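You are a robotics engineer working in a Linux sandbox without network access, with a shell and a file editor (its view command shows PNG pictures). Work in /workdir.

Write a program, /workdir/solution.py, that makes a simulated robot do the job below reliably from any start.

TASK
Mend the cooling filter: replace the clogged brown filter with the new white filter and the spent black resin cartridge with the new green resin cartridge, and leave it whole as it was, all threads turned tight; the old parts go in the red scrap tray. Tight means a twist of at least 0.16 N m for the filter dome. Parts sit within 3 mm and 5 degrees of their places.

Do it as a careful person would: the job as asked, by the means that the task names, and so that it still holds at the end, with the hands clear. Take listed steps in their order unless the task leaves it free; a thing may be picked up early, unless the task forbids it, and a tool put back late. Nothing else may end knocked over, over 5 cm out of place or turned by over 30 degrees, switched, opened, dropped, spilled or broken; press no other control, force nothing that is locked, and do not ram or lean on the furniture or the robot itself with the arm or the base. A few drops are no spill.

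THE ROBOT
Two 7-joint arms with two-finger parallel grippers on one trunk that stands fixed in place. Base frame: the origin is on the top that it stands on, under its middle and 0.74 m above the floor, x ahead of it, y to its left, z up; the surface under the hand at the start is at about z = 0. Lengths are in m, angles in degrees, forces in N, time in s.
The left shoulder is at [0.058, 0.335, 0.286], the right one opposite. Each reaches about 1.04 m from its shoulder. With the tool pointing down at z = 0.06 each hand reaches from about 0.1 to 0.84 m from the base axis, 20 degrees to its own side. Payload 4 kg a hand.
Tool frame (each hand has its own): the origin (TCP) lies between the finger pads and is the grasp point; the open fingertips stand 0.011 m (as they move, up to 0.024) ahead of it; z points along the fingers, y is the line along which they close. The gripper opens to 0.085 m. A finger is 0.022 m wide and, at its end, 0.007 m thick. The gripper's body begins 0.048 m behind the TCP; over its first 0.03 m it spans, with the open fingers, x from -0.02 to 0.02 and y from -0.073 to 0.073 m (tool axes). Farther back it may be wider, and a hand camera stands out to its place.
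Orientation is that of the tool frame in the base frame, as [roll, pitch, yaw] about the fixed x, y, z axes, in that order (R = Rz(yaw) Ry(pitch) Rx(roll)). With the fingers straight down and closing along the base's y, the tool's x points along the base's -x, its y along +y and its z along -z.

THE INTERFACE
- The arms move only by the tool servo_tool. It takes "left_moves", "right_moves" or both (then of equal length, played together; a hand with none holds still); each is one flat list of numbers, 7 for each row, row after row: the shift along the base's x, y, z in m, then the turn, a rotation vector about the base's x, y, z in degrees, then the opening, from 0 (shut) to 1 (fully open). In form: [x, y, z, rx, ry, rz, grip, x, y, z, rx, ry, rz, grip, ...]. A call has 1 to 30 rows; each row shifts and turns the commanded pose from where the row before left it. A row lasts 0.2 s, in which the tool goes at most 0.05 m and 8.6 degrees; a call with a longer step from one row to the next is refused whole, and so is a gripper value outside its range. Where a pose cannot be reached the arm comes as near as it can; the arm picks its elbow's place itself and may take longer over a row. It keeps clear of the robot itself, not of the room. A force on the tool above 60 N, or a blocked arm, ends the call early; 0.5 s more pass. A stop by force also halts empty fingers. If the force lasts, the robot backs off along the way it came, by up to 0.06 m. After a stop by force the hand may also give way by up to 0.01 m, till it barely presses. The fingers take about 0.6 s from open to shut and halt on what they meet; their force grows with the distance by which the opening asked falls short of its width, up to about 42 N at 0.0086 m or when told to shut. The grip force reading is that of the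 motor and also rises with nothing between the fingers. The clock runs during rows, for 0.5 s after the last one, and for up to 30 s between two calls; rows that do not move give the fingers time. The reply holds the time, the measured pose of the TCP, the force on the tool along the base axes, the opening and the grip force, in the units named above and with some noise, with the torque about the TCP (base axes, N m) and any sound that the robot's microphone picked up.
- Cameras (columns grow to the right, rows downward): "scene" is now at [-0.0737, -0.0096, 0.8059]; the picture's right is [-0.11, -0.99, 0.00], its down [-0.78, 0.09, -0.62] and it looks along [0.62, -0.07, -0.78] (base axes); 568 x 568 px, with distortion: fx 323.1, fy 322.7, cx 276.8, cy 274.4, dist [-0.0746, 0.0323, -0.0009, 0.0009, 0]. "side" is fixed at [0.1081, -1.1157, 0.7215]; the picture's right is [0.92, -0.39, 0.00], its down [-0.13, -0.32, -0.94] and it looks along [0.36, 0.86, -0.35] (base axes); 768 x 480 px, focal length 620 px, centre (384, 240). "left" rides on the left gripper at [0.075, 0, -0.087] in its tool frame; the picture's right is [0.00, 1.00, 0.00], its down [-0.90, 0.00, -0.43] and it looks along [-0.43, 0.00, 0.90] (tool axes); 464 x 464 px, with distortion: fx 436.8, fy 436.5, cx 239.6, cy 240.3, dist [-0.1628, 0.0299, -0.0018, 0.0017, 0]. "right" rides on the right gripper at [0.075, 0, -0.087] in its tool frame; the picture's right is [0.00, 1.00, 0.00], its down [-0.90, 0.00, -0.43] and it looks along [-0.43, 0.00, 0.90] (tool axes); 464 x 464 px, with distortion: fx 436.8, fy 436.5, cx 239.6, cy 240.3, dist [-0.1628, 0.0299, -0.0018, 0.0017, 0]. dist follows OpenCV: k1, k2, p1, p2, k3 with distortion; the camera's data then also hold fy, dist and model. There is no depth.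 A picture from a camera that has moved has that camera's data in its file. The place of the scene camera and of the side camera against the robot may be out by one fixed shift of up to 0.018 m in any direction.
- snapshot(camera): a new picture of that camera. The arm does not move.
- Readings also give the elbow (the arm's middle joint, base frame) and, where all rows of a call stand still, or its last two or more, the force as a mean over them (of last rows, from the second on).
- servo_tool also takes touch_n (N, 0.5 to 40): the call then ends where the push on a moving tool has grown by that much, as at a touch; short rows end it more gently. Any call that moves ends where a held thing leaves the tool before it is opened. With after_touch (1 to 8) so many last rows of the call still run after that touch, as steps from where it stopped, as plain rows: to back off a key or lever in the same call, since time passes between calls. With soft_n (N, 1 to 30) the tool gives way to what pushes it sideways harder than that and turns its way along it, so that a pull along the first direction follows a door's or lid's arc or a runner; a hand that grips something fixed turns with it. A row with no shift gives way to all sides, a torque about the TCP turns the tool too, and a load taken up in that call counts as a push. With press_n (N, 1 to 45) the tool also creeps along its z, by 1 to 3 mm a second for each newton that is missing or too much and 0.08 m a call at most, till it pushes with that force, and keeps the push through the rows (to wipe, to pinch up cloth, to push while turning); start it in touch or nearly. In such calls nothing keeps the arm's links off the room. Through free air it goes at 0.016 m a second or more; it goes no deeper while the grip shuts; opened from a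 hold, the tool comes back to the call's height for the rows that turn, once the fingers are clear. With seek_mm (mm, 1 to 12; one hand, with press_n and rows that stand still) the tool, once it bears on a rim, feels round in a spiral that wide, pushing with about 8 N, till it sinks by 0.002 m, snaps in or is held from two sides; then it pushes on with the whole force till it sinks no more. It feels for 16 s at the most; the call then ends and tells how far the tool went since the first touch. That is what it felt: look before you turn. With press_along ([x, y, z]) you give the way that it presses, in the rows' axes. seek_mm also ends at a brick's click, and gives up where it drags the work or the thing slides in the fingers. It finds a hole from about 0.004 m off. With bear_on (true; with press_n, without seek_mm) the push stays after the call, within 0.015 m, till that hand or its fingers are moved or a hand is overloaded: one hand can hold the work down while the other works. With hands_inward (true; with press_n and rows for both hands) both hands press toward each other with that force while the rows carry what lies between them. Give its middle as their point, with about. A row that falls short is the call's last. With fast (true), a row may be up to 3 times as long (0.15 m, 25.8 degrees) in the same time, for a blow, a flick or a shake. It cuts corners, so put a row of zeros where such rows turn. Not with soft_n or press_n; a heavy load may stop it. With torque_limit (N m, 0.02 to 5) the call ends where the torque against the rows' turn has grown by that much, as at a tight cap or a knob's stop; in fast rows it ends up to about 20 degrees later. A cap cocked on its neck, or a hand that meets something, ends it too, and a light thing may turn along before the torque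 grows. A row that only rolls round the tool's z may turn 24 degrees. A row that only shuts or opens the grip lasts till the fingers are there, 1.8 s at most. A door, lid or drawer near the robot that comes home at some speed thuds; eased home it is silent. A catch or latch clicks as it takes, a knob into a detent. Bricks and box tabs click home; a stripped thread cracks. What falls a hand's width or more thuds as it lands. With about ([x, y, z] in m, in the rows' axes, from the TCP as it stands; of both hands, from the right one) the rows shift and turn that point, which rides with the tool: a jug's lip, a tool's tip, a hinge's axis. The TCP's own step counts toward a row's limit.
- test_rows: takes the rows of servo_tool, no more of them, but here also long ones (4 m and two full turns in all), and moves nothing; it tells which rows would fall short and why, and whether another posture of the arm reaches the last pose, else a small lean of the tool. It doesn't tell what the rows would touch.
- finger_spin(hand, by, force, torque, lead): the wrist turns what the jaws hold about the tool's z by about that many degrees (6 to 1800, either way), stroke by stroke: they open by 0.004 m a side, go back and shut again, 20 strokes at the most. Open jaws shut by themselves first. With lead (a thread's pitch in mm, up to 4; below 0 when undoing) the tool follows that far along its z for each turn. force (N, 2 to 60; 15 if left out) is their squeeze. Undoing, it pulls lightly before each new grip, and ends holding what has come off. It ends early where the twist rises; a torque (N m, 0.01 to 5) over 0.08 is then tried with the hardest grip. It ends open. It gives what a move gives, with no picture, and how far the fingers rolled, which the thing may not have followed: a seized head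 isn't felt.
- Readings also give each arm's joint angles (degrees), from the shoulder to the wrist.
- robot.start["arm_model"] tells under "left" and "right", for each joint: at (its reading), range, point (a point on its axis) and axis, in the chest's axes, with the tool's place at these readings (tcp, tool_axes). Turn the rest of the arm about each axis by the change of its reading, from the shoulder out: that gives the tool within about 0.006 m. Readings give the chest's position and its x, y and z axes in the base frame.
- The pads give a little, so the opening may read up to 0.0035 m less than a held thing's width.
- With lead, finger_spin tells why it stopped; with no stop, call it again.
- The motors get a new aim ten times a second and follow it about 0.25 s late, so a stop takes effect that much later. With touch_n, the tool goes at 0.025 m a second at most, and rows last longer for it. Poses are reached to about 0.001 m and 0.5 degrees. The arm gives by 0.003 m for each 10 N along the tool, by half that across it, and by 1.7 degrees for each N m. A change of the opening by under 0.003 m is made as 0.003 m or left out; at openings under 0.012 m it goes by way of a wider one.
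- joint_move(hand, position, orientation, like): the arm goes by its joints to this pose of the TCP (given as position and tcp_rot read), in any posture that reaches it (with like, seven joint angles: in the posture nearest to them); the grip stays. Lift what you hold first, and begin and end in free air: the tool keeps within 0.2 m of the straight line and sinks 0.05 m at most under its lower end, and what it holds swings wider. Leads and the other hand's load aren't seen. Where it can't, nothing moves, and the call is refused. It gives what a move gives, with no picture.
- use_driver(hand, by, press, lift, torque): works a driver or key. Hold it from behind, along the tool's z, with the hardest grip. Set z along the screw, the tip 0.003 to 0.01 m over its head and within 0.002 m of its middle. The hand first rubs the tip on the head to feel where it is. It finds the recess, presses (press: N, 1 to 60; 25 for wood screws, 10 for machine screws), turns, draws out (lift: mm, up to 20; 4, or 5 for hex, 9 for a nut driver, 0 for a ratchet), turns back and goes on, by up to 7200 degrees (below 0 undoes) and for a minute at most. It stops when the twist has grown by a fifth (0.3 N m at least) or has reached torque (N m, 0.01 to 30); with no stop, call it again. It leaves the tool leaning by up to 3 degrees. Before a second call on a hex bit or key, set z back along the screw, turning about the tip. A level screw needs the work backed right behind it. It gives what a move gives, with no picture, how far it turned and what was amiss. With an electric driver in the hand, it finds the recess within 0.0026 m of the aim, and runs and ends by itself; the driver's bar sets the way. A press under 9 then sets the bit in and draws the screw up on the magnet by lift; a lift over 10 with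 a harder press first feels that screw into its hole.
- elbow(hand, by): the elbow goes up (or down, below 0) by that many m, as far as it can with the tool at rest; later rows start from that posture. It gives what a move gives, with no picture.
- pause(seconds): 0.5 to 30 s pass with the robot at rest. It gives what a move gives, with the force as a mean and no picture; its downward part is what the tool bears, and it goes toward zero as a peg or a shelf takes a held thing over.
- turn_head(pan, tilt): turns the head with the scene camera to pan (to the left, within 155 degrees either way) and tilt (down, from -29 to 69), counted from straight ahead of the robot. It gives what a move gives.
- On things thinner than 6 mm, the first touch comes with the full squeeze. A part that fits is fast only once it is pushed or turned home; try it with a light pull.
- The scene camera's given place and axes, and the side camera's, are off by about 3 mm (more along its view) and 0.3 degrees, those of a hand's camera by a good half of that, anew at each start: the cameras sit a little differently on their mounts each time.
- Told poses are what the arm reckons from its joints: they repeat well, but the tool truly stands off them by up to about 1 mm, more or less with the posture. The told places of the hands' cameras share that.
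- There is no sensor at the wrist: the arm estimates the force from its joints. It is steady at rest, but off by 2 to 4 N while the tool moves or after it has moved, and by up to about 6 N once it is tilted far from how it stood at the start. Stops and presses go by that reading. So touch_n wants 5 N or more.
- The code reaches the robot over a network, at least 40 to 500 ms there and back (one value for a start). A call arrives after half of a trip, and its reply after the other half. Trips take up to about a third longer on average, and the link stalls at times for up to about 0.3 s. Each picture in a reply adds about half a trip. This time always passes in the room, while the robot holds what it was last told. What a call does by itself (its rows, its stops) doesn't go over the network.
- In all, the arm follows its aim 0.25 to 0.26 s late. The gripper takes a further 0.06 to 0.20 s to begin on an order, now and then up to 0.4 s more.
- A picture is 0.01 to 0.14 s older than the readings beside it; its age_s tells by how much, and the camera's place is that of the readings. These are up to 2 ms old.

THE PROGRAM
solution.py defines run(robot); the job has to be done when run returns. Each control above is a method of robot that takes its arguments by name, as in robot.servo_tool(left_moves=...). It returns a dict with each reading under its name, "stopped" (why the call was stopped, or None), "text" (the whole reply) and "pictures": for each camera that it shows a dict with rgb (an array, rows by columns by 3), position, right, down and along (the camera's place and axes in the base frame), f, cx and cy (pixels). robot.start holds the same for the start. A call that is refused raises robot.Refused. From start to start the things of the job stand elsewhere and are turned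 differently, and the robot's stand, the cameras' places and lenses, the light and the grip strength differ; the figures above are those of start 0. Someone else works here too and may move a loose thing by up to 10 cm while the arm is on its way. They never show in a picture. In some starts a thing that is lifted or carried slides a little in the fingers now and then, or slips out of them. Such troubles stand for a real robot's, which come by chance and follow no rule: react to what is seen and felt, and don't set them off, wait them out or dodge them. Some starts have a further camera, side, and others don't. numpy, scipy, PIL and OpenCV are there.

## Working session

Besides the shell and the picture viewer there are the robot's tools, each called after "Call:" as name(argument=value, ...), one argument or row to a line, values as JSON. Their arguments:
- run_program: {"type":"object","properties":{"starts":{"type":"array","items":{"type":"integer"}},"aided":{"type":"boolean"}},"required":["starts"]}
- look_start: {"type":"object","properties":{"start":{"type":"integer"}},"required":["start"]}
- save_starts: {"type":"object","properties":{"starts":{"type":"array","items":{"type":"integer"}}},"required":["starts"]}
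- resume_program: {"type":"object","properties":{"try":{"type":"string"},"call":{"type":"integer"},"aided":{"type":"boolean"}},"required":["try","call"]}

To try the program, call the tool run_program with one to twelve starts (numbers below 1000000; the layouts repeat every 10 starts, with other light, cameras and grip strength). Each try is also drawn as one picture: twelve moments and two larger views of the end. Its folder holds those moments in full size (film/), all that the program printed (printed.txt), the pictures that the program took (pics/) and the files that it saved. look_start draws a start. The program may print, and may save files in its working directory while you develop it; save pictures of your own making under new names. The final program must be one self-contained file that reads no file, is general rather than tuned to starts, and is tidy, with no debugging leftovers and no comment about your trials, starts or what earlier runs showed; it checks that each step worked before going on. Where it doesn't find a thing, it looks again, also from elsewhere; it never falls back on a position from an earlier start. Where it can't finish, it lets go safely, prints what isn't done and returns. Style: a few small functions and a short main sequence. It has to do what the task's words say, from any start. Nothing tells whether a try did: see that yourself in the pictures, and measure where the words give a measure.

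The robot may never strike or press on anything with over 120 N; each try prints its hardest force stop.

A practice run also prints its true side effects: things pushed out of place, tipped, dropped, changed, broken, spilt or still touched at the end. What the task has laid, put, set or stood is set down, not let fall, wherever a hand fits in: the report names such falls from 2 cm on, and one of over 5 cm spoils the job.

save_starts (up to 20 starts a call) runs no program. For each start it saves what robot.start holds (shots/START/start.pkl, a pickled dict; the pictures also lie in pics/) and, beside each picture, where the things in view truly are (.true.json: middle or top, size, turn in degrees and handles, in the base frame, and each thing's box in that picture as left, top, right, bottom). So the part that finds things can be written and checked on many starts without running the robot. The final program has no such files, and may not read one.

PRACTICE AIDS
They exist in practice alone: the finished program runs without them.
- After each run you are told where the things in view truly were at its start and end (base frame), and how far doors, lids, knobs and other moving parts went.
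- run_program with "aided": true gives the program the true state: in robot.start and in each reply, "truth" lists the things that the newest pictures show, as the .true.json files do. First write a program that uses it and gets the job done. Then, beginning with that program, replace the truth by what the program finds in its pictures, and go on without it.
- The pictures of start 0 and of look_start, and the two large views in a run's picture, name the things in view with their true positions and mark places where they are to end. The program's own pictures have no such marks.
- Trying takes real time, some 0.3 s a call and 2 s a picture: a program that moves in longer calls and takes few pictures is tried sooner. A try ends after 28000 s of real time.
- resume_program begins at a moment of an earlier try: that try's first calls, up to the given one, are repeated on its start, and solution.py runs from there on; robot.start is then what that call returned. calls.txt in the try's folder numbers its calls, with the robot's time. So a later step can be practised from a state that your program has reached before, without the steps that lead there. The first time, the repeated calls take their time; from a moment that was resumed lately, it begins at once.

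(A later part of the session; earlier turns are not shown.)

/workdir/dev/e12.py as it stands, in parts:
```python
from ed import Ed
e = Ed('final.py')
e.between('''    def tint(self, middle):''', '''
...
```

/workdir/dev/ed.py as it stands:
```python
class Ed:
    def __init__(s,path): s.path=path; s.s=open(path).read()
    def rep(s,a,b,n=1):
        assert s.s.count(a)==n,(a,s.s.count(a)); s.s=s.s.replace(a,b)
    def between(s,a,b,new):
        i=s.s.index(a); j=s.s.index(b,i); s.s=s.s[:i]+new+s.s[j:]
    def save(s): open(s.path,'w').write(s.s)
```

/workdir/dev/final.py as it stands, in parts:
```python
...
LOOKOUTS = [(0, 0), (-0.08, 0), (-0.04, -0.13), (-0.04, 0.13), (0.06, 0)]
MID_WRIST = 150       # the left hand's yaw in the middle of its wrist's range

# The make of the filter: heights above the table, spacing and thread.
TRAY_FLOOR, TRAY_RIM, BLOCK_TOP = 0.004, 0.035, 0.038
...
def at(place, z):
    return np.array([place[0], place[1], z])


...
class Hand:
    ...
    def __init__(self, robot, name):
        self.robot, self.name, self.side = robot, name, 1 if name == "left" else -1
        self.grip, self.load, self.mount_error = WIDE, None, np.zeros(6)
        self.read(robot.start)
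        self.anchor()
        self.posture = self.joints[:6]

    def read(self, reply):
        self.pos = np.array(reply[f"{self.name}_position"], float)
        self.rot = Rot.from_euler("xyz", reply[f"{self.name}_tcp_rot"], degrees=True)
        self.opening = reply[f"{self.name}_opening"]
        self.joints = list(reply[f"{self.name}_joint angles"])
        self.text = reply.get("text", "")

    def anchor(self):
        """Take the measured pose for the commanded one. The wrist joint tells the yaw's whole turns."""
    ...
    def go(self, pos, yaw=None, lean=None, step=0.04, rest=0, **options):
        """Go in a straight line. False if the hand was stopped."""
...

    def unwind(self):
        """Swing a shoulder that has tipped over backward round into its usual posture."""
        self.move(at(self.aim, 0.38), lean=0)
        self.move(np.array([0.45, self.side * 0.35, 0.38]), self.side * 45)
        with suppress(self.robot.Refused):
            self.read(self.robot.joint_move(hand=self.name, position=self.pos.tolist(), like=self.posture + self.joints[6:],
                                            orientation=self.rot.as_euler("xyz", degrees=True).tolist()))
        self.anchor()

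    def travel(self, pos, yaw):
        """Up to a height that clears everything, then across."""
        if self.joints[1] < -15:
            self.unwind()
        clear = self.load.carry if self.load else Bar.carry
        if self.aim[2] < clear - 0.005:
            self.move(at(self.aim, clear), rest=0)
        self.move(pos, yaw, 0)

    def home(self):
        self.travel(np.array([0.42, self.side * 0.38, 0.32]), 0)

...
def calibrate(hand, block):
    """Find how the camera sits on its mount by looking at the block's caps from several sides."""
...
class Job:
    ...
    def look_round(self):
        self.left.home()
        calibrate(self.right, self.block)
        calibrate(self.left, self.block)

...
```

Call:
run_program(
  starts=[5374,10829,311,7,303],
  aided=true,
)

```text
start 5374: the program ran to its end; ended at 13 s after 2 calls; force stops 0; side effects: none; picture: runs/032_start5374/film.png
truly, at the start (base frame, m): cooling filter block middle [0.455, 0.029, 0.074], turned 92.0 degrees; new white filter middle [0.502, -0.248, 0.047], turned 85.0 degrees; new green resin cartridge middle [0.508, -0.176, 0.047], turned 85.0 degrees; filter dome middle [0.45, -0.031, 0.095], turned 92.0 degrees; filter dome middle [0.445, 0.089, 0.095], turned 92.0 degrees; yellow locking bar middle [0.447, 0.029, 0.148], turned 92.0 degrees; clogged brown filter middle [0.45, -0.031, 0.081], turned 92.0 degrees; spent black resin cartridge middle [0.445, 0.089, 0.081], turned 92.0 degrees; red scrap tray top [0.436, 0.318, 0.004], turned 98.0 degrees; spares tray middle [0.505, -0.212, 0.007], turned 85.0 degrees; cooling filter leaflet middle [0.176, -0.043, 0.133], turned 91.0 degrees; red scrap tray middle [0.436, 0.318, 0.018], turned 98.0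 degrees
truly, at the end (base frame, m): cooling filter block middle [0.455, 0.029, 0.074], turned 92.0 degrees; new white filter middle [0.502, -0.248, 0.047], turned 85.0 degrees; new green resin cartridge middle [0.508, -0.176, 0.047], turned 85.0 degrees; filter dome middle [0.45, -0.031, 0.095], turned 92.0 degrees; filter dome middle [0.445, 0.089, 0.095], turned 92.0 degrees; yellow locking bar middle [0.447, 0.029, 0.148], turned 92.0 degrees; clogged brown filter middle [0.45, -0.031, 0.081], turned 92.0 degrees; spent black resin cartridge middle [0.445, 0.089, 0.081], turned 92.0 degrees; red scrap tray top [0.436, 0.318, 0.004], turned 98.0 degrees; red scrap tray middle [0.436, 0.318, 0.018], turned 98.0 degrees; spares tray middle [0.505, -0.212, 0.007], turned 85.0 degrees
left [126. -30.  78.  96.  30.  91. 130.] 0
  -> [-64.  30. -89.  91.  30.  89. 155.] [0.42 0.38 0.34] 0 9.2 None []
right [  9.  24. -33.  83.  13.  77. 138.] 0
  -> [-64.  30. -89.  91.  30.  89. 155.] [ 0.42  -0.381  0.34 ] 0 13.4 None []

start 10829: the program ran to its end; ended at 12 s after 2 calls; force stops 0; side effects: none; picture: runs/032_start10829/film.png
truly, at the start (base frame, m): cooling filter block middle [0.493, -0.09, 0.074], turned 56.0 degrees; new white filter middle [0.488, -0.365, 0.047], turned 80.0 degrees; new green resin cartridge middle [0.501, -0.294, 0.047], turned 80.0 degrees; filter dome middle [0.453, -0.135, 0.095], turned 56.0 degrees; filter dome middle [0.519, -0.035, 0.095], turned 56.0 degrees; yellow locking bar middle [0.486, -0.085, 0.148], turned 56.0 degrees; clogged brown filter middle [0.453, -0.135, 0.081], turned 56.0 degrees; spent black resin cartridge middle [0.519, -0.035, 0.081], turned 56.0 degrees; red scrap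 tray top [0.441, 0.199, 0.004], turned 64.0 degrees; red scrap tray middle [0.441, 0.199, 0.018], turned 64.0 degrees; spares tray middle [0.494, -0.329, 0.007], turned 80.0 degrees; cooling filter leaflet middle [0.178, -0.043, 0.133], turned 94.0 degrees
truly, at the end (base frame, m): cooling filter block middle [0.493, -0.09, 0.074], turned 56.0 degrees; new white filter middle [0.488, -0.365, 0.047], turned 80.0 degrees; new green resin cartridge middle [0.501, -0.294, 0.047], turned 80.0 degrees; filter dome middle [0.453, -0.135, 0.095], turned 56.0 degrees; filter dome middle [0.519, -0.035, 0.095], turned 56.0 degrees; yellow locking bar middle [0.486, -0.085, 0.148], turned 56.0 degrees; clogged brown filter middle [0.453, -0.135, 0.081], turned 56.0 degrees; spent black resin cartridge middle [0.519, -0.035, 0.081], turned 56.0 degrees; red scrap tray top [0.441, 0.199, 0.004], turned 64.0 degrees; spares tray middle [0.494, -0.329, 0.007], turned 80.0 degrees; red scrap tray middle [0.441, 0.199, 0.018], turned 64.0 degrees
left [ -5.  18. -41.  82.  12.  85. 144.] 0
  -> [-65.  30. -90.  91.  30.  89. 155.] [0.42 0.38 0.34] 0 3.4 None []
right [124. -28.  78.  95.  28.  91. 133.] 0
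  -> [-64.  30. -89.  91.  30.  89. 155.] [ 0.42 -0.38  0.34] 0 12.5 None []

start 311: the program ran to its end; ended at 14 s after 2 calls; force stops 0; side effects: none; picture: runs/032_start311/film.png
truly, at the start (base frame, m): cooling filter block middle [0.508, 0.051, 0.074], turned 65.0 degrees; new white filter middle [0.491, -0.268, 0.047], turned 110.0 degrees; new green resin cartridge middle [0.467, -0.2, 0.047], turned 110.0 degrees; filter dome middle [0.475, 0.0, 0.095], turned 65.0 degrees; filter dome middle [0.527, 0.108, 0.095], turned 65.0 degrees; yellow locking bar middle [0.501, 0.054, 0.148], turned 65.0 degrees; clogged brown filter middle [0.475, 0.0, 0.081], turned 65.0 degrees; spent black resin cartridge middle [0.527, 0.108, 0.081], turned 65.0 degrees; red scrap tray top [0.488, 0.308, 0.004], turned 80.0 degrees; cooling filter leaflet middle [0.178, -0.02, 0.133], turned 90.0 degrees; red scrap tray middle [0.488, 0.308, 0.018], turned 80.0 degrees; spares tray middle [0.479, -0.234, 0.007], turned 110.0 degrees
truly, at the end (base frame, m): cooling filter block middle [0.508, 0.051, 0.074], turned 65.0 degrees; new white filter middle [0.491, -0.268, 0.047], turned 110.0 degrees; new green resin cartridge middle [0.467, -0.2, 0.047], turned 110.0 degrees; filter dome middle [0.475, 0.0, 0.095], turned 65.0 degrees; filter dome middle [0.527, 0.108, 0.095], turned 65.0 degrees; yellow locking bar middle [0.501, 0.054, 0.148], turned 65.0 degrees; clogged brown filter middle [0.475, 0.0, 0.081], turned 65.0 degrees; spent black resin cartridge middle [0.527, 0.108, 0.081], turned 65.0 degrees; red scrap tray top [0.488, 0.308, 0.004], turned 80.0 degrees; red scrap tray middle [0.488, 0.308, 0.018], turned 80.0 degrees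; spares tray middle [0.479, -0.234, 0.007], turned 110.0 degrees
left [125. -32.  74.  95.  31.  95. 128.] 0
  -> [-64.  30. -88.  91.  30.  89. 155.] [0.42 0.38 0.34] 0 9.1 None []
right [ 21.  10. -19.  89.   4.  82. 139.] 0
  -> [-64.  30. -89.  91.  30.  89. 155.] [ 0.42  -0.381  0.34 ] 0 13.6 None []

start 7: the program ran to its end; ended at 21 s after 2 calls; force stops 0; side effects: none; picture: runs/032_start7/film.png
truly, at the start (base frame, m): cooling filter block middle [0.474, 0.065, 0.074], turned 108.0 degrees; new white filter middle [0.496, -0.241, 0.047], turned 102.0 degrees; new green resin cartridge middle [0.481, -0.171, 0.047], turned 102.0 degrees; filter dome middle [0.485, 0.006, 0.095], turned 108.0 degrees; filter dome middle [0.448, 0.12, 0.095], turned 108.0 degrees; yellow locking bar middle [0.466, 0.063, 0.148], turned 108.0 degrees; clogged brown filter middle [0.485, 0.006, 0.081], turned 108.0 degrees; spent black resin cartridge middle [0.448, 0.12, 0.081], turned 108.0 degrees; red scrap tray top [0.498, 0.327, 0.004], turned 104.0 degrees; red scrap tray middle [0.498, 0.327, 0.018], turned 104.0 degrees; cooling filter leaflet middle [0.176, 0.022, 0.133], turned 95.0 degrees; spares tray middle [0.488, -0.206, 0.007], turned 102.0 degrees
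truly, at the end (base frame, m): cooling filter block middle [0.474, 0.065, 0.074], turned 108.0 degrees; new white filter middle [0.496, -0.241, 0.047], turned 102.0 degrees; new green resin cartridge middle [0.481, -0.171, 0.047], turned 102.0 degrees; filter dome middle [0.485, 0.006, 0.095], turned 108.0 degrees; filter dome middle [0.448, 0.12, 0.095], turned 108.0 degrees; yellow locking bar middle [0.466, 0.063, 0.148], turned 108.0 degrees; clogged brown filter middle [0.485, 0.006, 0.081], turned 108.0 degrees; spent black resin cartridge middle [0.448, 0.12, 0.081], turned 108.0 degrees; red scrap tray top [0.498, 0.327, 0.004], turned 104.0 degrees; red scrap tray middle [0.498, 0.327, 0.018], turned 104.0 degrees; spares tray middle [0.488, -0.206, 0.007], turned 102.0 degrees
left [  58.   26.   83.  103.  -27.   75. -148.] 360
  -> [-64.  30. -89.  91.  30.  89. 155.] [0.42 0.38 0.34] 0 16.0 None []
right [ 32.  15. -11.  87.   3.  78. 136.] 0
  -> [-64.  30. -89.  91.  30.  89. 155.] [ 0.42 -0.38  0.34] 0 21.2 None []

start 303: the program ran to its end; ended at 22 s after 2 calls; force stops 0; side effects: none; picture: runs/032_start303/film.png
truly, at the start (base frame, m): cooling filter block middle [0.472, 0.068, 0.074], turned 97.0 degrees; new white filter middle [0.527, -0.225, 0.047], turned 103.0 degrees; new green resin cartridge middle [0.511, -0.155, 0.047], turned 103.0 degrees; filter dome middle [0.472, 0.007, 0.095], turned 97.0 degrees; filter dome middle [0.457, 0.126, 0.095], turned 97.0 degrees; yellow locking bar middle [0.465, 0.067, 0.148], turned 97.0 degrees; clogged brown filter middle [0.472, 0.007, 0.081], turned 97.0 degrees; spent black resin cartridge middle [0.457, 0.126, 0.081], turned 97.0 degrees; red scrap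 tray top [0.446, 0.311, 0.004], turned 87.0 degrees; red scrap tray middle [0.446, 0.311, 0.018], turned 87.0 degrees; cooling filter leaflet middle [0.171, 0.054, 0.133], turned 89.0 degrees; spares tray middle [0.519, -0.19, 0.007], turned 103.0 degrees
truly, at the end (base frame, m): cooling filter block middle [0.472, 0.068, 0.074], turned 97.0 degrees; new white filter middle [0.527, -0.225, 0.047], turned 103.0 degrees; new green resin cartridge middle [0.511, -0.155, 0.047], turned 103.0 degrees; filter dome middle [0.472, 0.007, 0.095], turned 97.0 degrees; filter dome middle [0.457, 0.126, 0.095], turned 97.0 degrees; yellow locking bar middle [0.465, 0.067, 0.148], turned 97.0 degrees; clogged brown filter middle [0.472, 0.007, 0.081], turned 97.0 degrees; spent black resin cartridge middle [0.457, 0.126, 0.081], turned 97.0 degrees; red scrap tray top [0.446, 0.311, 0.004], turned 87.0 degrees; red scrap tray middle [0.446, 0.311, 0.018], turned 87.0 degrees; spares tray middle [0.519, -0.19, 0.007], turned 103.0 degrees
left [  39.   25.   66.   80.  -23.   89. -155.] 360
  -> [-64.  30. -89.  91.  30.  89. 154.] [0.42 0.38 0.34] 0 16.4 None []
right [ 36.  15.  -7.  80.   2.  85. 137.] 0
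  -> [-64.  30. -90.  91.  30.  89. 154.] [ 0.42 -0.38  0.34] 0 21.9 None []
```

```bash
cd /workdir && python3 - <<'EOF'
import re,glob,numpy as np
for d in sorted(glob.glob('runs/030_*')+glob.glob('runs/029_*')):
    J=np.array([eval(m) for m in re.findall(r'\[(?:-?\d+, ){6}-?\d+\]',open(d+'/trace.txt').read())])
    print(d[5:].ljust(16),J.min(0),J.max(0), 'unwinds',open(d+'/trace.txt').read().count('unwind'))
EOF
grep -h -B1 unwind runs/029_*/trace.txt | sed -E 's/\(\[[^]]*\], [-0-9.]*,//' | cut -c1-170
```

```text
029_start11      [ -83    3 -100    5  -50   36  -77] [ 62  82  78 134  66 117 175] unwinds 0
029_start26      [ -92   10 -118    1  -53   15 -118] [ 71 107  74 136  72 118 176] unwinds 0
029_start3       [ -95    0 -114   50  -54   18  -88] [ 77  98  93 142  73  98 175] unwinds 0
029_start5       [ -89    8 -107   55  -52   12 -153] [ 76 102  77 135  68 102 175] unwinds 0
029_start8       [ -90    9 -111    2  -62   -9  -98] [ 80 102  98 135  70 118 175] unwinds 0
029_start9       [ -86    8 -104   40  -56   34 -100] [ 73 104  88 134  66 105 176] unwinds 0
030_start10829   [-57 -68 -63  70 -26  54  42] [176  79 121 138  79 102 174] unwinds 15
030_start11930   [ -88    2 -111   46  -54    4  -91] [ 76  87  77 132  71 102 176] unwinds 0
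030_start20      [ -88    2 -113   46  -51    4  -90] [ 77  88  78 132  72 102 175] unwinds 0
030_start2041    [-84   3 -96  36 -63  36 -79] [ 76  76  88 127  64  98 175] unwinds 0
030_start228     [ -84    2 -111   44  -61   -8  -97] [ 80  96  96 135  68 100 175] unwinds 0
030_start3152    [-92   2 -99  50 -51  35 -95] [ 75  77  81 130  72  95 175] unwinds 0
030_start4263    [-84   9 -94  51 -51  28 -86] [ 74  76  88 135  68  95 176] unwinds 0
030_start5374    [-53 -42 -57  74  12  78 102] [175  15  96  95  42  98 174] unwinds 3
030_start6485    [-84   9 -98  55 -52  36 -82] [ 76  76  78 135  68  95 175] unwinds 0
030_start7596    [ -85    9 -114   53  -54   16  -89] [ 72  80  77 135  68 102 176] unwinds 0
030_start8607    [ -85    2 -101   52  -51   27  -88] [ 76  75  90 136  68  94 175] unwinds 0
030_start9718    [ -85    2 -112   43  -60   -8  -98] [ 80  95  96 136  68 102 176] unwinds 0
```

```bash
cd /workdir/dev && python3 - <<'EOF'
from ed import Ed
e=Ed('final.py')
e.rep('''MID_WRIST = 150       # the left hand's yaw in the middle of its wrist's range
''','''MID_WRIST = 150       # the left hand's yaw in the middle of its wrist's range
POSTURE = [-55, 30, -85, 92, 30, 90, 150]     # joint angles that leave an arm room to work
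''')
e.rep('''        self.anchor()
        self.posture = self.joints[:6]
''','''        self.anchor()
''')
e.between('    def unwind(self):','    def travel(','''    def unwind(self):
        """Go up and aside, and swing the arm by its joints into its working posture."""
        self.go(at(self.aim, 0.38), lean=0)
        self.go(np.array([0.45, self.side * 0.33, 0.38]), rest=1)
        with suppress(self.robot.Refused):
            self.read(self.robot.joint_move(hand=self.name, position=[0.42, self.side * 0.38, 0.36],
                                            orientation=[180, 0, 180], like=POSTURE))
        self.anchor()

''')
e.rep("if self.joints[1] < -15:","if abs(self.joints[0]) > 110 or self.joints[1] < -15:")
e.rep('''        self.left.home()
        calibrate(self.right, self.block)
''','''        self.left.unwind()
        self.right.unwind()
        calibrate(self.right, self.block)
''')
e.save()
EOF
cat > exp4.py <<'EOF'

def run(robot):
    job = Job(robot)
    job.left.unwind(); job.right.unwind()
    print([(np.round(h.joints).tolist(), np.round(h.pos, 3).tolist(), round(h.yaw)) for h in (job.left, job.right)])
EOF
cat final.py exp4.py > ../solution.py
```

```text
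(no output)
```

Call:
run_program(
  starts=[5374,10829,311,317],
  aided=true,
)

```text
start 5374: the program ran to its end; ended at 19 s after 6 calls; force stops 0; side effects: none; picture: runs/033_start5374/film.png
truly, at the start (base frame, m): cooling filter block middle [0.455, 0.029, 0.074], turned 92.0 degrees; new white filter middle [0.502, -0.248, 0.047], turned 85.0 degrees; new green resin cartridge middle [0.508, -0.176, 0.047], turned 85.0 degrees; filter dome middle [0.45, -0.031, 0.095], turned 92.0 degrees; filter dome middle [0.445, 0.089, 0.095], turned 92.0 degrees; yellow locking bar middle [0.447, 0.029, 0.148], turned 92.0 degrees; clogged brown filter middle [0.45, -0.031, 0.081], turned 92.0 degrees; spent black resin cartridge middle [0.445, 0.089, 0.081], turned 92.0 degrees; red scrap tray top [0.436, 0.318, 0.004], turned 98.0 degrees; spares tray middle [0.505, -0.212, 0.007], turned 85.0 degrees; cooling filter leaflet middle [0.176, -0.043, 0.133], turned 91.0 degrees; red scrap tray middle [0.436, 0.318, 0.018], turned 98.0 degrees
truly, at the end (base frame, m): cooling filter block middle [0.455, 0.029, 0.074], turned 92.0 degrees; new white filter middle [0.502, -0.248, 0.047], turned 85.0 degrees; new green resin cartridge middle [0.508, -0.176, 0.047], turned 85.0 degrees; filter dome middle [0.45, -0.031, 0.095], turned 92.0 degrees; filter dome middle [0.445, 0.089, 0.095], turned 92.0 degrees; yellow locking bar middle [0.447, 0.029, 0.148], turned 92.0 degrees; clogged brown filter middle [0.45, -0.031, 0.081], turned 92.0 degrees; spent black resin cartridge middle [0.445, 0.089, 0.081], turned 92.0 degrees; red scrap tray top [0.436, 0.318, 0.004], turned 98.0 degrees; red scrap tray middle [0.436, 0.318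, 0.018], turned 98.0 degrees; spares tray middle [0.505, -0.212, 0.007], turned 85.0 degrees
[([-64.0, 29.0, -90.0, 88.0, 29.0, 92.0, 156.0], [0.42, 0.38, 0.36], 0), ([-64.0, 29.0, -90.0, 88.0, 29.0, 92.0, 155.0], [0.42, -0.38, 0.36], 0)]

start 10829: the program ran to its end; ended at 17 s after 6 calls; force stops 0; side effects: none; picture: runs/033_start10829/film.png
truly, at the start (base frame, m): cooling filter block middle [0.493, -0.09, 0.074], turned 56.0 degrees; new white filter middle [0.488, -0.365, 0.047], turned 80.0 degrees; new green resin cartridge middle [0.501, -0.294, 0.047], turned 80.0 degrees; filter dome middle [0.453, -0.135, 0.095], turned 56.0 degrees; filter dome middle [0.519, -0.035, 0.095], turned 56.0 degrees; yellow locking bar middle [0.486, -0.085, 0.148], turned 56.0 degrees; clogged brown filter middle [0.453, -0.135, 0.081], turned 56.0 degrees; spent black resin cartridge middle [0.519, -0.035, 0.081], turned 56.0 degrees; red scrap tray top [0.441, 0.199, 0.004], turned 64.0 degrees; red scrap tray middle [0.441, 0.199, 0.018], turned 64.0 degrees; spares tray middle [0.494, -0.329, 0.007], turned 80.0 degrees; cooling filter leaflet middle [0.178, -0.043, 0.133], turned 94.0 degrees
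truly, at the end (base frame, m): cooling filter block middle [0.493, -0.09, 0.074], turned 56.0 degrees; new white filter middle [0.488, -0.365, 0.047], turned 80.0 degrees; new green resin cartridge middle [0.501, -0.294, 0.047], turned 80.0 degrees; filter dome middle [0.453, -0.135, 0.095], turned 56.0 degrees; filter dome middle [0.519, -0.035, 0.095], turned 56.0 degrees; yellow locking bar middle [0.486, -0.085, 0.148], turned 56.0 degrees; clogged brown filter middle [0.453, -0.135, 0.081], turned 56.0 degrees; spent black resin cartridge middle [0.519, -0.035, 0.081], turned 56.0 degrees; red scrap tray top [0.441, 0.199, 0.004], turned 64.0 degrees; spares tray middle [0.494, -0.329, 0.007], turned 80.0 degrees; red scrap tray middle [0.441, 0.199, 0.018], turned 64.0 degrees
[([-64.0, 29.0, -90.0, 88.0, 29.0, 92.0, 156.0], [0.42, 0.38, 0.36], 0), ([-64.0, 29.0, -90.0, 88.0, 29.0, 92.0, 156.0], [0.42, -0.38, 0.36], 0)]

start 311: the program ran to its end; ended at 18 s after 6 calls; force stops 0; side effects: none; picture: runs/033_start311/film.png
truly, at the start (base frame, m): cooling filter block middle [0.508, 0.051, 0.074], turned 65.0 degrees; new white filter middle [0.491, -0.268, 0.047], turned 110.0 degrees; new green resin cartridge middle [0.467, -0.2, 0.047], turned 110.0 degrees; filter dome middle [0.475, 0.0, 0.095], turned 65.0 degrees; filter dome middle [0.527, 0.108, 0.095], turned 65.0 degrees; yellow locking bar middle [0.501, 0.054, 0.148], turned 65.0 degrees; clogged brown filter middle [0.475, 0.0, 0.081], turned 65.0 degrees; spent black resin cartridge middle [0.527, 0.108, 0.081], turned 65.0 degrees; red scrap tray top [0.488, 0.308, 0.004], turned 80.0 degrees; cooling filter leaflet middle [0.178, -0.02, 0.133], turned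 90.0 degrees; red scrap tray middle [0.488, 0.308, 0.018], turned 80.0 degrees; spares tray middle [0.479, -0.234, 0.007], turned 110.0 degrees
truly, at the end (base frame, m): cooling filter block middle [0.508, 0.051, 0.074], turned 65.0 degrees; new white filter middle [0.491, -0.268, 0.047], turned 110.0 degrees; new green resin cartridge middle [0.467, -0.2, 0.047], turned 110.0 degrees; filter dome middle [0.475, 0.0, 0.095], turned 65.0 degrees; filter dome middle [0.527, 0.108, 0.095], turned 65.0 degrees; yellow locking bar middle [0.501, 0.054, 0.148], turned 65.0 degrees; clogged brown filter middle [0.475, 0.0, 0.081], turned 65.0 degrees; spent black resin cartridge middle [0.527, 0.108, 0.081], turned 65.0 degrees; red scrap tray top [0.488, 0.308, 0.004], turned 80.0 degrees; red scrap tray middle [0.488, 0.308, 0.018], turned 80.0 degrees; spares tray middle [0.479, -0.234, 0.007], turned 110.0 degrees
[([-64.0, 29.0, -89.0, 88.0, 29.0, 92.0, 156.0], [0.42, 0.38, 0.36], 0), ([-64.0, 29.0, -90.0, 88.0, 29.0, 92.0, 156.0], [0.42, -0.38, 0.36], 0)]

start 317: the program ran to its end; ended at 28 s after 6 calls; force stops 0; side effects: none; picture: runs/033_start317/film.png
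truly, at the start (base frame, m): cooling filter block middle [0.474, 0.065, 0.074], turned 108.0 degrees; new white filter middle [0.496, -0.241, 0.047], turned 102.0 degrees; new green resin cartridge middle [0.481, -0.171, 0.047], turned 102.0 degrees; filter dome middle [0.485, 0.006, 0.095], turned 108.0 degrees; filter dome middle [0.448, 0.12, 0.095], turned 108.0 degrees; yellow locking bar middle [0.466, 0.063, 0.148], turned 108.0 degrees; clogged brown filter middle [0.485, 0.006, 0.081], turned 108.0 degrees; spent black resin cartridge middle [0.448, 0.12, 0.081], turned 108.0 degrees; red scrap tray top [0.498, 0.327, 0.004], turned 104.0 degrees; red scrap tray middle [0.498, 0.327, 0.018], turned 104.0 degrees; spares tray middle [0.488, -0.206, 0.007], turned 102.0 degrees; cooling filter leaflet middle [0.176, 0.022, 0.133], turned 95.0 degrees
truly, at the end (base frame, m): cooling filter block middle [0.474, 0.065, 0.074], turned 108.0 degrees; new white filter middle [0.496, -0.241, 0.047], turned 102.0 degrees; new green resin cartridge middle [0.481, -0.171, 0.047], turned 102.0 degrees; filter dome middle [0.485, 0.006, 0.095], turned 108.0 degrees; filter dome middle [0.448, 0.12, 0.095], turned 108.0 degrees; yellow locking bar middle [0.466, 0.063, 0.148], turned 108.0 degrees; clogged brown filter middle [0.485, 0.006, 0.081], turned 108.0 degrees; spent black resin cartridge middle [0.448, 0.12, 0.081], turned 108.0 degrees; red scrap tray top [0.498, 0.327, 0.004], turned 104.0 degrees; red scrap tray middle [0.498, 0.327, 0.018], turned 104.0 degrees; spares tray middle [0.488, -0.206, 0.007], turned 102.0 degrees
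[([-64.0, 29.0, -90.0, 88.0, 29.0, 92.0, 155.0], [0.42, 0.38, 0.36], 0), ([-64.0, 29.0, -89.0, 88.0, 29.0, 92.0, 156.0], [0.419, -0.38, 0.36], 0)]
```

```bash
cd /workdir/dev && cp final.py final_v4.py && cat final.py hook.py > ../solution.py
```

```text
(no output)
```

Call:
run_program(
  starts=[5374,10829,21040,32151,43262,54373,65484,76595,87606,98717,109828,120939],
)

```text
start 5374: the program ran to its end; ended at 923 s after 512 calls; force stops 0; side effects: none; picture: runs/034_start5374/film.png
truly, at the start (base frame, m): cooling filter block middle [0.455, 0.029, 0.074], turned 92.0 degrees; new white filter middle [0.502, -0.248, 0.047], turned 85.0 degrees; new green resin cartridge middle [0.508, -0.176, 0.047], turned 85.0 degrees; filter dome middle [0.45, -0.031, 0.095], turned 92.0 degrees; filter dome middle [0.445, 0.089, 0.095], turned 92.0 degrees; yellow locking bar middle [0.447, 0.029, 0.148], turned 92.0 degrees; clogged brown filter middle [0.45, -0.031, 0.081], turned 92.0 degrees; spent black resin cartridge middle [0.445, 0.089, 0.081], turned 92.0 degrees; red scrap tray top [0.436, 0.318, 0.004], turned 98.0 degrees; spares tray middle [0.505, -0.212, 0.007], turned 85.0 degrees; cooling filter leaflet middle [0.176, -0.043, 0.133], turned 91.0 degrees; red scrap tray middle [0.436, 0.318, 0.018], turned 98.0 degrees
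truly, at the end (base frame, m): cooling filter block middle [0.454, 0.03, 0.074], turned 93.0 degrees; new white filter middle [0.45, -0.031, 0.081], turned 88.0 degrees; new green resin cartridge middle [0.443, 0.089, 0.081], turned 88.0 degrees; filter dome middle [0.45, -0.031, 0.095], turned 153.0 degrees; filter dome middle [0.443, 0.089, 0.095], turned -54.0 degrees; yellow locking bar middle [0.446, 0.029, 0.148], turned 93.0 degrees; clogged brown filter middle [0.429, 0.362, 0.047], turned 98.0 degrees; spent black resin cartridge middle [0.442, 0.271, 0.047], turned 99.0 degrees; red scrap tray top [0.436, 0.318, 0.004], turned 98.0 degrees; red scrap tray middle [0.436, 0.318, 0.018], turned 98.0 degrees; spares tray middle [0.505, -0.212, 0.007], turned 85.0 degrees
The cooling filter is mended.

start 10829: the program ran to its end; ended at 828 s after 500 calls; force stops 0; side effects: none; picture: runs/034_start10829/film.png
truly, at the start (base frame, m): cooling filter block middle [0.493, -0.09, 0.074], turned 56.0 degrees; new white filter middle [0.488, -0.365, 0.047], turned 80.0 degrees; new green resin cartridge middle [0.501, -0.294, 0.047], turned 80.0 degrees; filter dome middle [0.453, -0.135, 0.095], turned 56.0 degrees; filter dome middle [0.519, -0.035, 0.095], turned 56.0 degrees; yellow locking bar middle [0.486, -0.085, 0.148], turned 56.0 degrees; clogged brown filter middle [0.453, -0.135, 0.081], turned 56.0 degrees; spent black resin cartridge middle [0.519, -0.035, 0.081], turned 56.0 degrees; red scrap tray top [0.441, 0.199, 0.004], turned 64.0 degrees; red scrap tray middle [0.441, 0.199, 0.018], turned 64.0 degrees; spares tray middle [0.494, -0.329, 0.007], turned 80.0 degrees; cooling filter leaflet middle [0.178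, -0.043, 0.133], turned 94.0 degrees
truly, at the end (base frame, m): cooling filter block middle [0.493, -0.09, 0.074], turned 56.0 degrees; new white filter middle [0.453, -0.136, 0.081], turned 45.0 degrees; new green resin cartridge middle [0.52, -0.036, 0.081], turned 46.0 degrees; filter dome middle [0.453, -0.135, 0.095], turned 84.0 degrees; filter dome middle [0.52, -0.036, 0.095], turned -128.0 degrees; yellow locking bar middle [0.486, -0.086, 0.148], turned 55.0 degrees; clogged brown filter middle [0.46, 0.239, 0.047], turned 64.0 degrees; spent black resin cartridge middle [0.421, 0.159, 0.047], turned 64.0 degrees; spares tray middle [0.494, -0.329, 0.007], turned 80.0 degrees; red scrap tray middle [0.441, 0.199, 0.018], turned 64.0 degrees
The cooling filter is mended.

start 21040: the program ran to its end; ended at 924 s after 509 calls; force stops 0; side effects: none; picture: runs/034_start21040/film.png
truly, at the start (base frame, m): cooling filter block middle [0.486, -0.047, 0.074], turned 112.0 degrees; new white filter middle [0.466, -0.336, 0.047], turned 68.0 degrees; new green resin cartridge middle [0.493, -0.269, 0.047], turned 68.0 degrees; filter dome middle [0.501, -0.105, 0.095], turned 112.0 degrees; filter dome middle [0.455, 0.006, 0.095], turned 112.0 degrees; yellow locking bar middle [0.478, -0.05, 0.148], turned 112.0 degrees; clogged brown filter middle [0.501, -0.105, 0.081], turned 112.0 degrees; spent black resin cartridge middle [0.455, 0.006, 0.081], turned 112.0 degrees; red scrap tray top [0.516, 0.221, 0.004], turned 91.0 degrees; red scrap tray middle [0.516, 0.221, 0.018], turned 91.0 degrees; spares tray middle [0.48, -0.302, 0.007], turned 68.0 degrees; cooling filter leaflet middle [0.17, -0.056, 0.133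], turned 87.0 degrees
truly, at the end (base frame, m): cooling filter block middle [0.486, -0.047, 0.074], turned 112.0 degrees; new white filter middle [0.501, -0.106, 0.081], turned 96.0 degrees; new green resin cartridge middle [0.455, 0.005, 0.081], turned 91.0 degrees; filter dome middle [0.501, -0.106, 0.095], turned -168.0 degrees; filter dome middle [0.456, 0.005, 0.095], turned -172.0 degrees; yellow locking bar middle [0.479, -0.05, 0.148], turned 112.0 degrees; clogged brown filter middle [0.514, 0.264, 0.047], turned 84.0 degrees; spent black resin cartridge middle [0.518, 0.174, 0.047], turned 86.0 degrees; red scrap tray top [0.516, 0.22, 0.004], turned 91.0 degrees; spares tray middle [0.48, -0.302, 0.007], turned 68.0 degrees; red scrap tray middle [0.516, 0.22, 0.018], turned 91.0 degrees
The cooling filter is mended.

start 32151: the program ran to its end; ended at 926 s after 499 calls; force stops 0; side effects: none; picture: runs/034_start32151/film.png
truly, at the start (base frame, m): cooling filter block middle [0.508, 0.051, 0.074], turned 65.0 degrees; new white filter middle [0.491, -0.268, 0.047], turned 110.0 degrees; new green resin cartridge middle [0.467, -0.2, 0.047], turned 110.0 degrees; filter dome middle [0.475, 0.0, 0.095], turned 65.0 degrees; filter dome middle [0.527, 0.108, 0.095], turned 65.0 degrees; yellow locking bar middle [0.501, 0.054, 0.148], turned 65.0 degrees; clogged brown filter middle [0.475, 0.0, 0.081], turned 65.0 degrees; spent black resin cartridge middle [0.527, 0.108, 0.081], turned 65.0 degrees; red scrap tray top [0.488, 0.308, 0.004], turned 80.0 degrees; red scrap tray middle [0.488, 0.308, 0.018], turned 80.0 degrees; spares tray middle [0.479, -0.234, 0.007], turned 110.0 degrees; cooling filter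 leaflet middle [0.178, -0.02, 0.133], turned 90.0 degrees
truly, at the end (base frame, m): cooling filter block middle [0.508, 0.052, 0.074], turned 64.0 degrees; new white filter middle [0.475, 0.002, 0.081], turned 84.0 degrees; new green resin cartridge middle [0.527, 0.109, 0.081], turned 84.0 degrees; filter dome middle [0.474, 0.001, 0.095], turned 97.0 degrees; filter dome middle [0.526, 0.109, 0.095], turned -110.0 degrees; yellow locking bar middle [0.5, 0.055, 0.148], turned 64.0 degrees; clogged brown filter middle [0.495, 0.352, 0.047], turned 80.0 degrees; spent black resin cartridge middle [0.48, 0.263, 0.047], turned 79.0 degrees; red scrap tray top [0.488, 0.308, 0.004], turned 80.0 degrees; red scrap tray middle [0.488, 0.308, 0.018], turned 80.0 degrees; spares tray middle [0.479, -0.234, 0.007], turned 110.0 degrees
The cooling filter is mended.

start 43262: the program ran to its end; ended at 986 s after 489 calls; force stops 0; side effects: none; picture: runs/034_start43262/film.png
truly, at the start (base frame, m): cooling filter block middle [0.481, -0.067, 0.074], turned 56.0 degrees; new white filter middle [0.438, -0.368, 0.047], turned 96.0 degrees; new green resin cartridge middle [0.43, -0.296, 0.047], turned 96.0 degrees; filter dome middle [0.441, -0.112, 0.095], turned 56.0 degrees; filter dome middle [0.507, -0.012, 0.095], turned 56.0 degrees; yellow locking bar middle [0.474, -0.062, 0.148], turned 56.0 degrees; clogged brown filter middle [0.441, -0.112, 0.081], turned 56.0 degrees; spent black resin cartridge middle [0.507, -0.012, 0.081], turned 56.0 degrees; red scrap tray top [0.503, 0.22, 0.004], turned 112.0 degrees; spares tray middle [0.434, -0.332, 0.007], turned 96.0 degrees; red scrap tray middle [0.503, 0.22, 0.018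], turned 112.0 degrees; cooling filter leaflet middle [0.176, -0.028, 0.133], turned 93.0 degrees
truly, at the end (base frame, m): cooling filter block middle [0.48, -0.066, 0.074], turned 55.0 degrees; new white filter middle [0.439, -0.11, 0.081], turned 62.0 degrees; new green resin cartridge middle [0.507, -0.011, 0.081], turned 62.0 degrees; filter dome middle [0.439, -0.111, 0.095], turned 81.0 degrees; filter dome middle [0.507, -0.012, 0.095], turned -129.0 degrees; yellow locking bar middle [0.473, -0.061, 0.148], turned 56.0 degrees; clogged brown filter middle [0.488, 0.262, 0.047], turned 112.0 degrees; spent black resin cartridge middle [0.521, 0.181, 0.047], turned 112.0 degrees; red scrap tray top [0.503, 0.22, 0.004], turned 112.0 degrees; spares tray middle [0.434, -0.332, 0.007], turned 96.0 degrees; red scrap tray middle [0.503, 0.22, 0.018], turned 112.0 degrees
The cooling filter is mended.

start 54373: the program ran to its end; ended at 890 s after 500 calls; force stops 0; side effects: none; picture: runs/034_start54373/film.png
truly, at the start (base frame, m): cooling filter block middle [0.472, 0.068, 0.074], turned 97.0 degrees; new white filter middle [0.527, -0.225, 0.047], turned 103.0 degrees; new green resin cartridge middle [0.511, -0.155, 0.047], turned 103.0 degrees; filter dome middle [0.472, 0.007, 0.095], turned 97.0 degrees; filter dome middle [0.457, 0.126, 0.095], turned 97.0 degrees; yellow locking bar middle [0.465, 0.067, 0.148], turned 97.0 degrees; clogged brown filter middle [0.472, 0.007, 0.081], turned 97.0 degrees; spent black resin cartridge middle [0.457, 0.126, 0.081], turned 97.0 degrees; red scrap tray top [0.446, 0.311, 0.004], turned 87.0 degrees; red scrap tray middle [0.446, 0.311, 0.018], turned 87.0 degrees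; cooling filter leaflet middle [0.171, 0.054, 0.133], turned 89.0 degrees; spares tray middle [0.519, -0.19, 0.007], turned 103.0 degrees
truly, at the end (base frame, m): cooling filter block middle [0.476, 0.066, 0.074], turned 99.0 degrees; new white filter middle [0.477, 0.005, 0.081], turned 110.0 degrees; new green resin cartridge middle [0.458, 0.124, 0.081], turned 110.0 degrees; filter dome middle [0.477, 0.005, 0.095], turned 165.0 degrees; filter dome middle [0.459, 0.124, 0.095], turned -43.0 degrees; yellow locking bar middle [0.468, 0.065, 0.148], turned 99.0 degrees; clogged brown filter middle [0.449, 0.357, 0.047], turned 88.0 degrees; spent black resin cartridge middle [0.442, 0.266, 0.047], turned 88.0 degrees; red scrap tray top [0.446, 0.311, 0.004], turned 87.0 degrees; red scrap tray middle [0.446, 0.311, 0.018], turned 87.0 degrees; spares tray middle [0.519, -0.19, 0.007], turned 103.0 degrees
The cooling filter is mended.

start 65484: the program ran to its end; ended at 909 s after 504 calls; force stops 0; side effects: none; picture: runs/034_start65484/film.png
truly, at the start (base frame, m): cooling filter block middle [0.455, 0.029, 0.074], turned 92.0 degrees; new white filter middle [0.502, -0.248, 0.047], turned 85.0 degrees; new green resin cartridge middle [0.508, -0.176, 0.047], turned 85.0 degrees; filter dome middle [0.45, -0.031, 0.095], turned 92.0 degrees; filter dome middle [0.445, 0.089, 0.095], turned 92.0 degrees; yellow locking bar middle [0.447, 0.029, 0.148], turned 92.0 degrees; clogged brown filter middle [0.45, -0.031, 0.081], turned 92.0 degrees; spent black resin cartridge middle [0.445, 0.089, 0.081], turned 92.0 degrees; red scrap tray top [0.436, 0.318, 0.004], turned 98.0 degrees; spares tray middle [0.505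, -0.212, 0.007], turned 85.0 degrees; red scrap tray middle [0.436, 0.318, 0.018], turned 98.0 degrees; cooling filter leaflet middle [0.176, -0.043, 0.133], turned 91.0 degrees
truly, at the end (base frame, m): cooling filter block middle [0.454, 0.028, 0.074], turned 93.0 degrees; new white filter middle [0.449, -0.032, 0.081], turned 88.0 degrees; new green resin cartridge middle [0.443, 0.088, 0.081], turned 88.0 degrees; filter dome middle [0.449, -0.032, 0.095], turned 155.0 degrees; filter dome middle [0.443, 0.088, 0.095], turned -53.0 degrees; yellow locking bar middle [0.446, 0.028, 0.148], turned 93.0 degrees; clogged brown filter middle [0.428, 0.362, 0.047], turned 98.0 degrees; spent black resin cartridge middle [0.442, 0.274, 0.047], turned 98.0 degrees; red scrap tray top [0.436, 0.318, 0.004], turned 98.0 degrees; red scrap tray middle [0.436, 0.318, 0.018], turned 98.0 degrees; spares tray middle [0.505, -0.212, 0.007], turned 85.0 degrees
The cooling filter is mended.

start 76595: the program ran to its end; ended at 842 s after 517 calls; force stops 0; side effects: none; picture: runs/034_start76595/film.png
truly, at the start (base frame, m): cooling filter block middle [0.485, 0.007, 0.074], turned 71.0 degrees; new white filter middle [0.481, -0.279, 0.047], turned 78.0 degrees; new green resin cartridge middle [0.496, -0.209, 0.047], turned 78.0 degrees; filter dome middle [0.458, -0.047, 0.095], turned 71.0 degrees; filter dome middle [0.497, 0.067, 0.095], turned 71.0 degrees; yellow locking bar middle [0.478, 0.01, 0.148], turned 71.0 degrees; clogged brown filter middle [0.458, -0.047, 0.081], turned 71.0 degrees; spent black resin cartridge middle [0.497, 0.067, 0.081], turned 71.0 degrees; red scrap tray top [0.503, 0.33, 0.004], turned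 63.0 degrees; spares tray middle [0.488, -0.244, 0.007], turned 78.0 degrees; cooling filter leaflet middle [0.171, 0.017, 0.133], turned 86.0 degrees; red scrap tray middle [0.503, 0.33, 0.018], turned 63.0 degrees
truly, at the end (base frame, m): cooling filter block middle [0.485, 0.007, 0.074], turned 71.0 degrees; new white filter middle [0.458, -0.047, 0.081], turned 59.0 degrees; new green resin cartridge middle [0.497, 0.066, 0.081], turned 59.0 degrees; filter dome middle [0.458, -0.047, 0.095], turned 109.0 degrees; filter dome middle [0.497, 0.066, 0.095], turned -99.0 degrees; yellow locking bar middle [0.478, 0.009, 0.148], turned 71.0 degrees; clogged brown filter middle [0.523, 0.37, 0.047], turned 55.0 degrees; spent black resin cartridge middle [0.481, 0.29, 0.047], turned 68.0 degrees; red scrap tray top [0.503, 0.33, 0.004], turned 63.0 degrees; red scrap tray middle [0.503, 0.33, 0.018], turned 63.0 degrees; spares tray middle [0.488, -0.244, 0.007], turned 78.0 degrees
The cooling filter is mended.

start 87606: the program ran to its end; ended at 833 s after 497 calls; force stops 0; side effects: none; picture: runs/034_start87606/film.png
truly, at the start (base frame, m): cooling filter block middle [0.491, -0.026, 0.074], turned 96.0 degrees; new white filter middle [0.53, -0.328, 0.047], turned 109.0 degrees; new green resin cartridge middle [0.507, -0.26, 0.047], turned 109.0 degrees; filter dome middle [0.49, -0.087, 0.095], turned 96.0 degrees; filter dome middle [0.477, 0.033, 0.095], turned 96.0 degrees; yellow locking bar middle [0.484, -0.027, 0.148], turned 96.0 degrees; clogged brown filter middle [0.49, -0.087, 0.081], turned 96.0 degrees; spent black resin cartridge middle [0.477, 0.033, 0.081], turned 96.0 degrees; red scrap tray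 top [0.542, 0.227, 0.004], turned 102.0 degrees; spares tray middle [0.518, -0.294, 0.007], turned 109.0 degrees; red scrap tray middle [0.542, 0.227, 0.018], turned 102.0 degrees; cooling filter leaflet middle [0.177, -0.003, 0.133], turned 88.0 degrees
truly, at the end (base frame, m): cooling filter block middle [0.492, -0.026, 0.074], turned 97.0 degrees; new white filter middle [0.492, -0.087, 0.081], turned 115.0 degrees; new green resin cartridge middle [0.477, 0.033, 0.081], turned 115.0 degrees; filter dome middle [0.491, -0.087, 0.095], turned 163.0 degrees; filter dome middle [0.478, 0.032, 0.095], turned -47.0 degrees; yellow locking bar middle [0.484, -0.027, 0.148], turned 97.0 degrees; clogged brown filter middle [0.533, 0.271, 0.047], turned 102.0 degrees; spent black resin cartridge middle [0.551, 0.183, 0.047], turned 103.0 degrees; red scrap tray top [0.542, 0.227, 0.004], turned 102.0 degrees; spares tray middle [0.518, -0.294, 0.007], turned 109.0 degrees; red scrap tray middle [0.542, 0.227, 0.018], turned 102.0 degrees
The cooling filter is mended.

start 98717: the program ran to its end; ended at 838 s after 510 calls; force stops 0; side effects: none; picture: runs/034_start98717/film.png
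truly, at the start (base frame, m): cooling filter block middle [0.474, 0.065, 0.074], turned 108.0 degrees; new white filter middle [0.496, -0.241, 0.047], turned 102.0 degrees; new green resin cartridge middle [0.481, -0.171, 0.047], turned 102.0 degrees; filter dome middle [0.485, 0.006, 0.095], turned 108.0 degrees; filter dome middle [0.448, 0.12, 0.095], turned 108.0 degrees; yellow locking bar middle [0.466, 0.063, 0.148], turned 108.0 degrees; clogged brown filter middle [0.485, 0.006, 0.081], turned 108.0 degrees; spent black resin cartridge middle [0.448, 0.12, 0.081], turned 108.0 degrees; red scrap tray top [0.498, 0.327, 0.004], turned 104.0 degrees; red scrap tray middle [0.498, 0.327, 0.018], turned 104.0 degrees; spares tray middle [0.488, -0.206, 0.007], turned 102.0 degrees; cooling filter leaflet middle [0.176, 0.022, 0.133], turned 95.0 degrees
truly, at the end (base frame, m): cooling filter block middle [0.474, 0.065, 0.074], turned 108.0 degrees; new white filter middle [0.484, 0.006, 0.081], turned 119.0 degrees; new green resin cartridge middle [0.448, 0.12, 0.081], turned 120.0 degrees; filter dome middle [0.484, 0.006, 0.095], turned -174.0 degrees; filter dome middle [0.448, 0.12, 0.095], turned -22.0 degrees; yellow locking bar middle [0.466, 0.063, 0.148], turned 108.0 degrees; clogged brown filter middle [0.488, 0.371, 0.047], turned 104.0 degrees; spent black resin cartridge middle [0.509, 0.282, 0.047], turned 104.0 degrees; red scrap tray top [0.498, 0.327, 0.004], turned 104.0 degrees; red scrap tray middle [0.498, 0.327, 0.018], turned 104.0 degrees; spares tray middle [0.488, -0.206, 0.007], turned 102.0 degrees
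The cooling filter is mended.

start 109828: the program ran to its end; ended at 821 s after 508 calls; force stops 0; side effects: none; picture: runs/034_start109828/film.png
truly, at the start (base frame, m): cooling filter block middle [0.453, -0.095, 0.074], turned 99.0 degrees; new white filter middle [0.539, -0.374, 0.047], turned 95.0 degrees; new green resin cartridge middle [0.532, -0.303, 0.047], turned 95.0 degrees; filter dome middle [0.455, -0.155, 0.095], turned 99.0 degrees; filter dome middle [0.436, -0.037, 0.095], turned 99.0 degrees; yellow locking bar middle [0.445, -0.096, 0.148], turned 99.0 degrees; clogged brown filter middle [0.455, -0.155, 0.081], turned 99.0 degrees; spent black resin cartridge middle [0.436, -0.037, 0.081], turned 99.0 degrees; red scrap tray top [0.536, 0.214, 0.004], turned 91.0 degrees; spares tray middle [0.536, -0.338, 0.007], turned 95.0 degrees; red scrap tray middle [0.536, 0.214, 0.018], turned 91.0 degrees; cooling filter leaflet middle [0.174, -0.021, 0.133], turned 92.0 degrees
truly, at the end (base frame, m): cooling filter block middle [0.451, -0.095, 0.074], turned 98.0 degrees; new white filter middle [0.452, -0.156, 0.081], turned 103.0 degrees; new green resin cartridge middle [0.435, -0.036, 0.081], turned 103.0 degrees; filter dome middle [0.452, -0.155, 0.095], turned 168.0 degrees; filter dome middle [0.435, -0.036, 0.095], turned -45.0 degrees; yellow locking bar middle [0.443, -0.096, 0.148], turned 98.0 degrees; clogged brown filter middle [0.536, 0.258, 0.047], turned 90.0 degrees; spent black resin cartridge middle [0.536, 0.168, 0.047], turned 92.0 degrees; red scrap tray top [0.536, 0.214, 0.004], turned 91.0 degrees; spares tray middle [0.536, -0.338, 0.007], turned 95.0 degrees; red scrap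 tray middle [0.536, 0.214, 0.018], turned 91.0 degrees
The cooling filter is mended.

start 120939: the program ran to its end; ended at 810 s after 501 calls; force stops 0; side effects: none; picture: runs/034_start120939/film.png
truly, at the start (base frame, m): cooling filter block middle [0.493, -0.09, 0.074], turned 56.0 degrees; new white filter middle [0.488, -0.365, 0.047], turned 80.0 degrees; new green resin cartridge middle [0.501, -0.294, 0.047], turned 80.0 degrees; filter dome middle [0.453, -0.135, 0.095], turned 56.0 degrees; filter dome middle [0.519, -0.035, 0.095], turned 56.0 degrees; yellow locking bar middle [0.486, -0.085, 0.148], turned 56.0 degrees; clogged brown filter middle [0.453, -0.135, 0.081], turned 56.0 degrees; spent black resin cartridge middle [0.519, -0.035, 0.081], turned 56.0 degrees; red scrap tray top [0.441, 0.199, 0.004], turned 64.0 degrees; spares tray middle [0.494, -0.329, 0.007], turned 80.0 degrees; red scrap tray middle [0.441, 0.199, 0.018], turned 64.0 degrees; cooling filter leaflet middle [0.178, -0.043, 0.133], turned 94.0 degrees
truly, at the end (base frame, m): cooling filter block middle [0.491, -0.09, 0.074], turned 56.0 degrees; new white filter middle [0.45, -0.135, 0.081], turned 46.0 degrees; new green resin cartridge middle [0.517, -0.035, 0.081], turned 46.0 degrees; filter dome middle [0.45, -0.135, 0.095], turned 83.0 degrees; filter dome middle [0.518, -0.036, 0.095], turned -126.0 degrees; yellow locking bar middle [0.484, -0.085, 0.148], turned 56.0 degrees; clogged brown filter middle [0.46, 0.24, 0.047], turned 64.0 degrees; spent black resin cartridge middle [0.422, 0.159, 0.047], turned 64.0 degrees; red scrap tray top [0.441, 0.199, 0.004], turned 64.0 degrees; spares tray middle [0.494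, -0.329, 0.007], turned 80.0 degrees; red scrap tray middle [0.441, 0.199, 0.018], turned 64.0 degrees
The cooling filter is mended.
```

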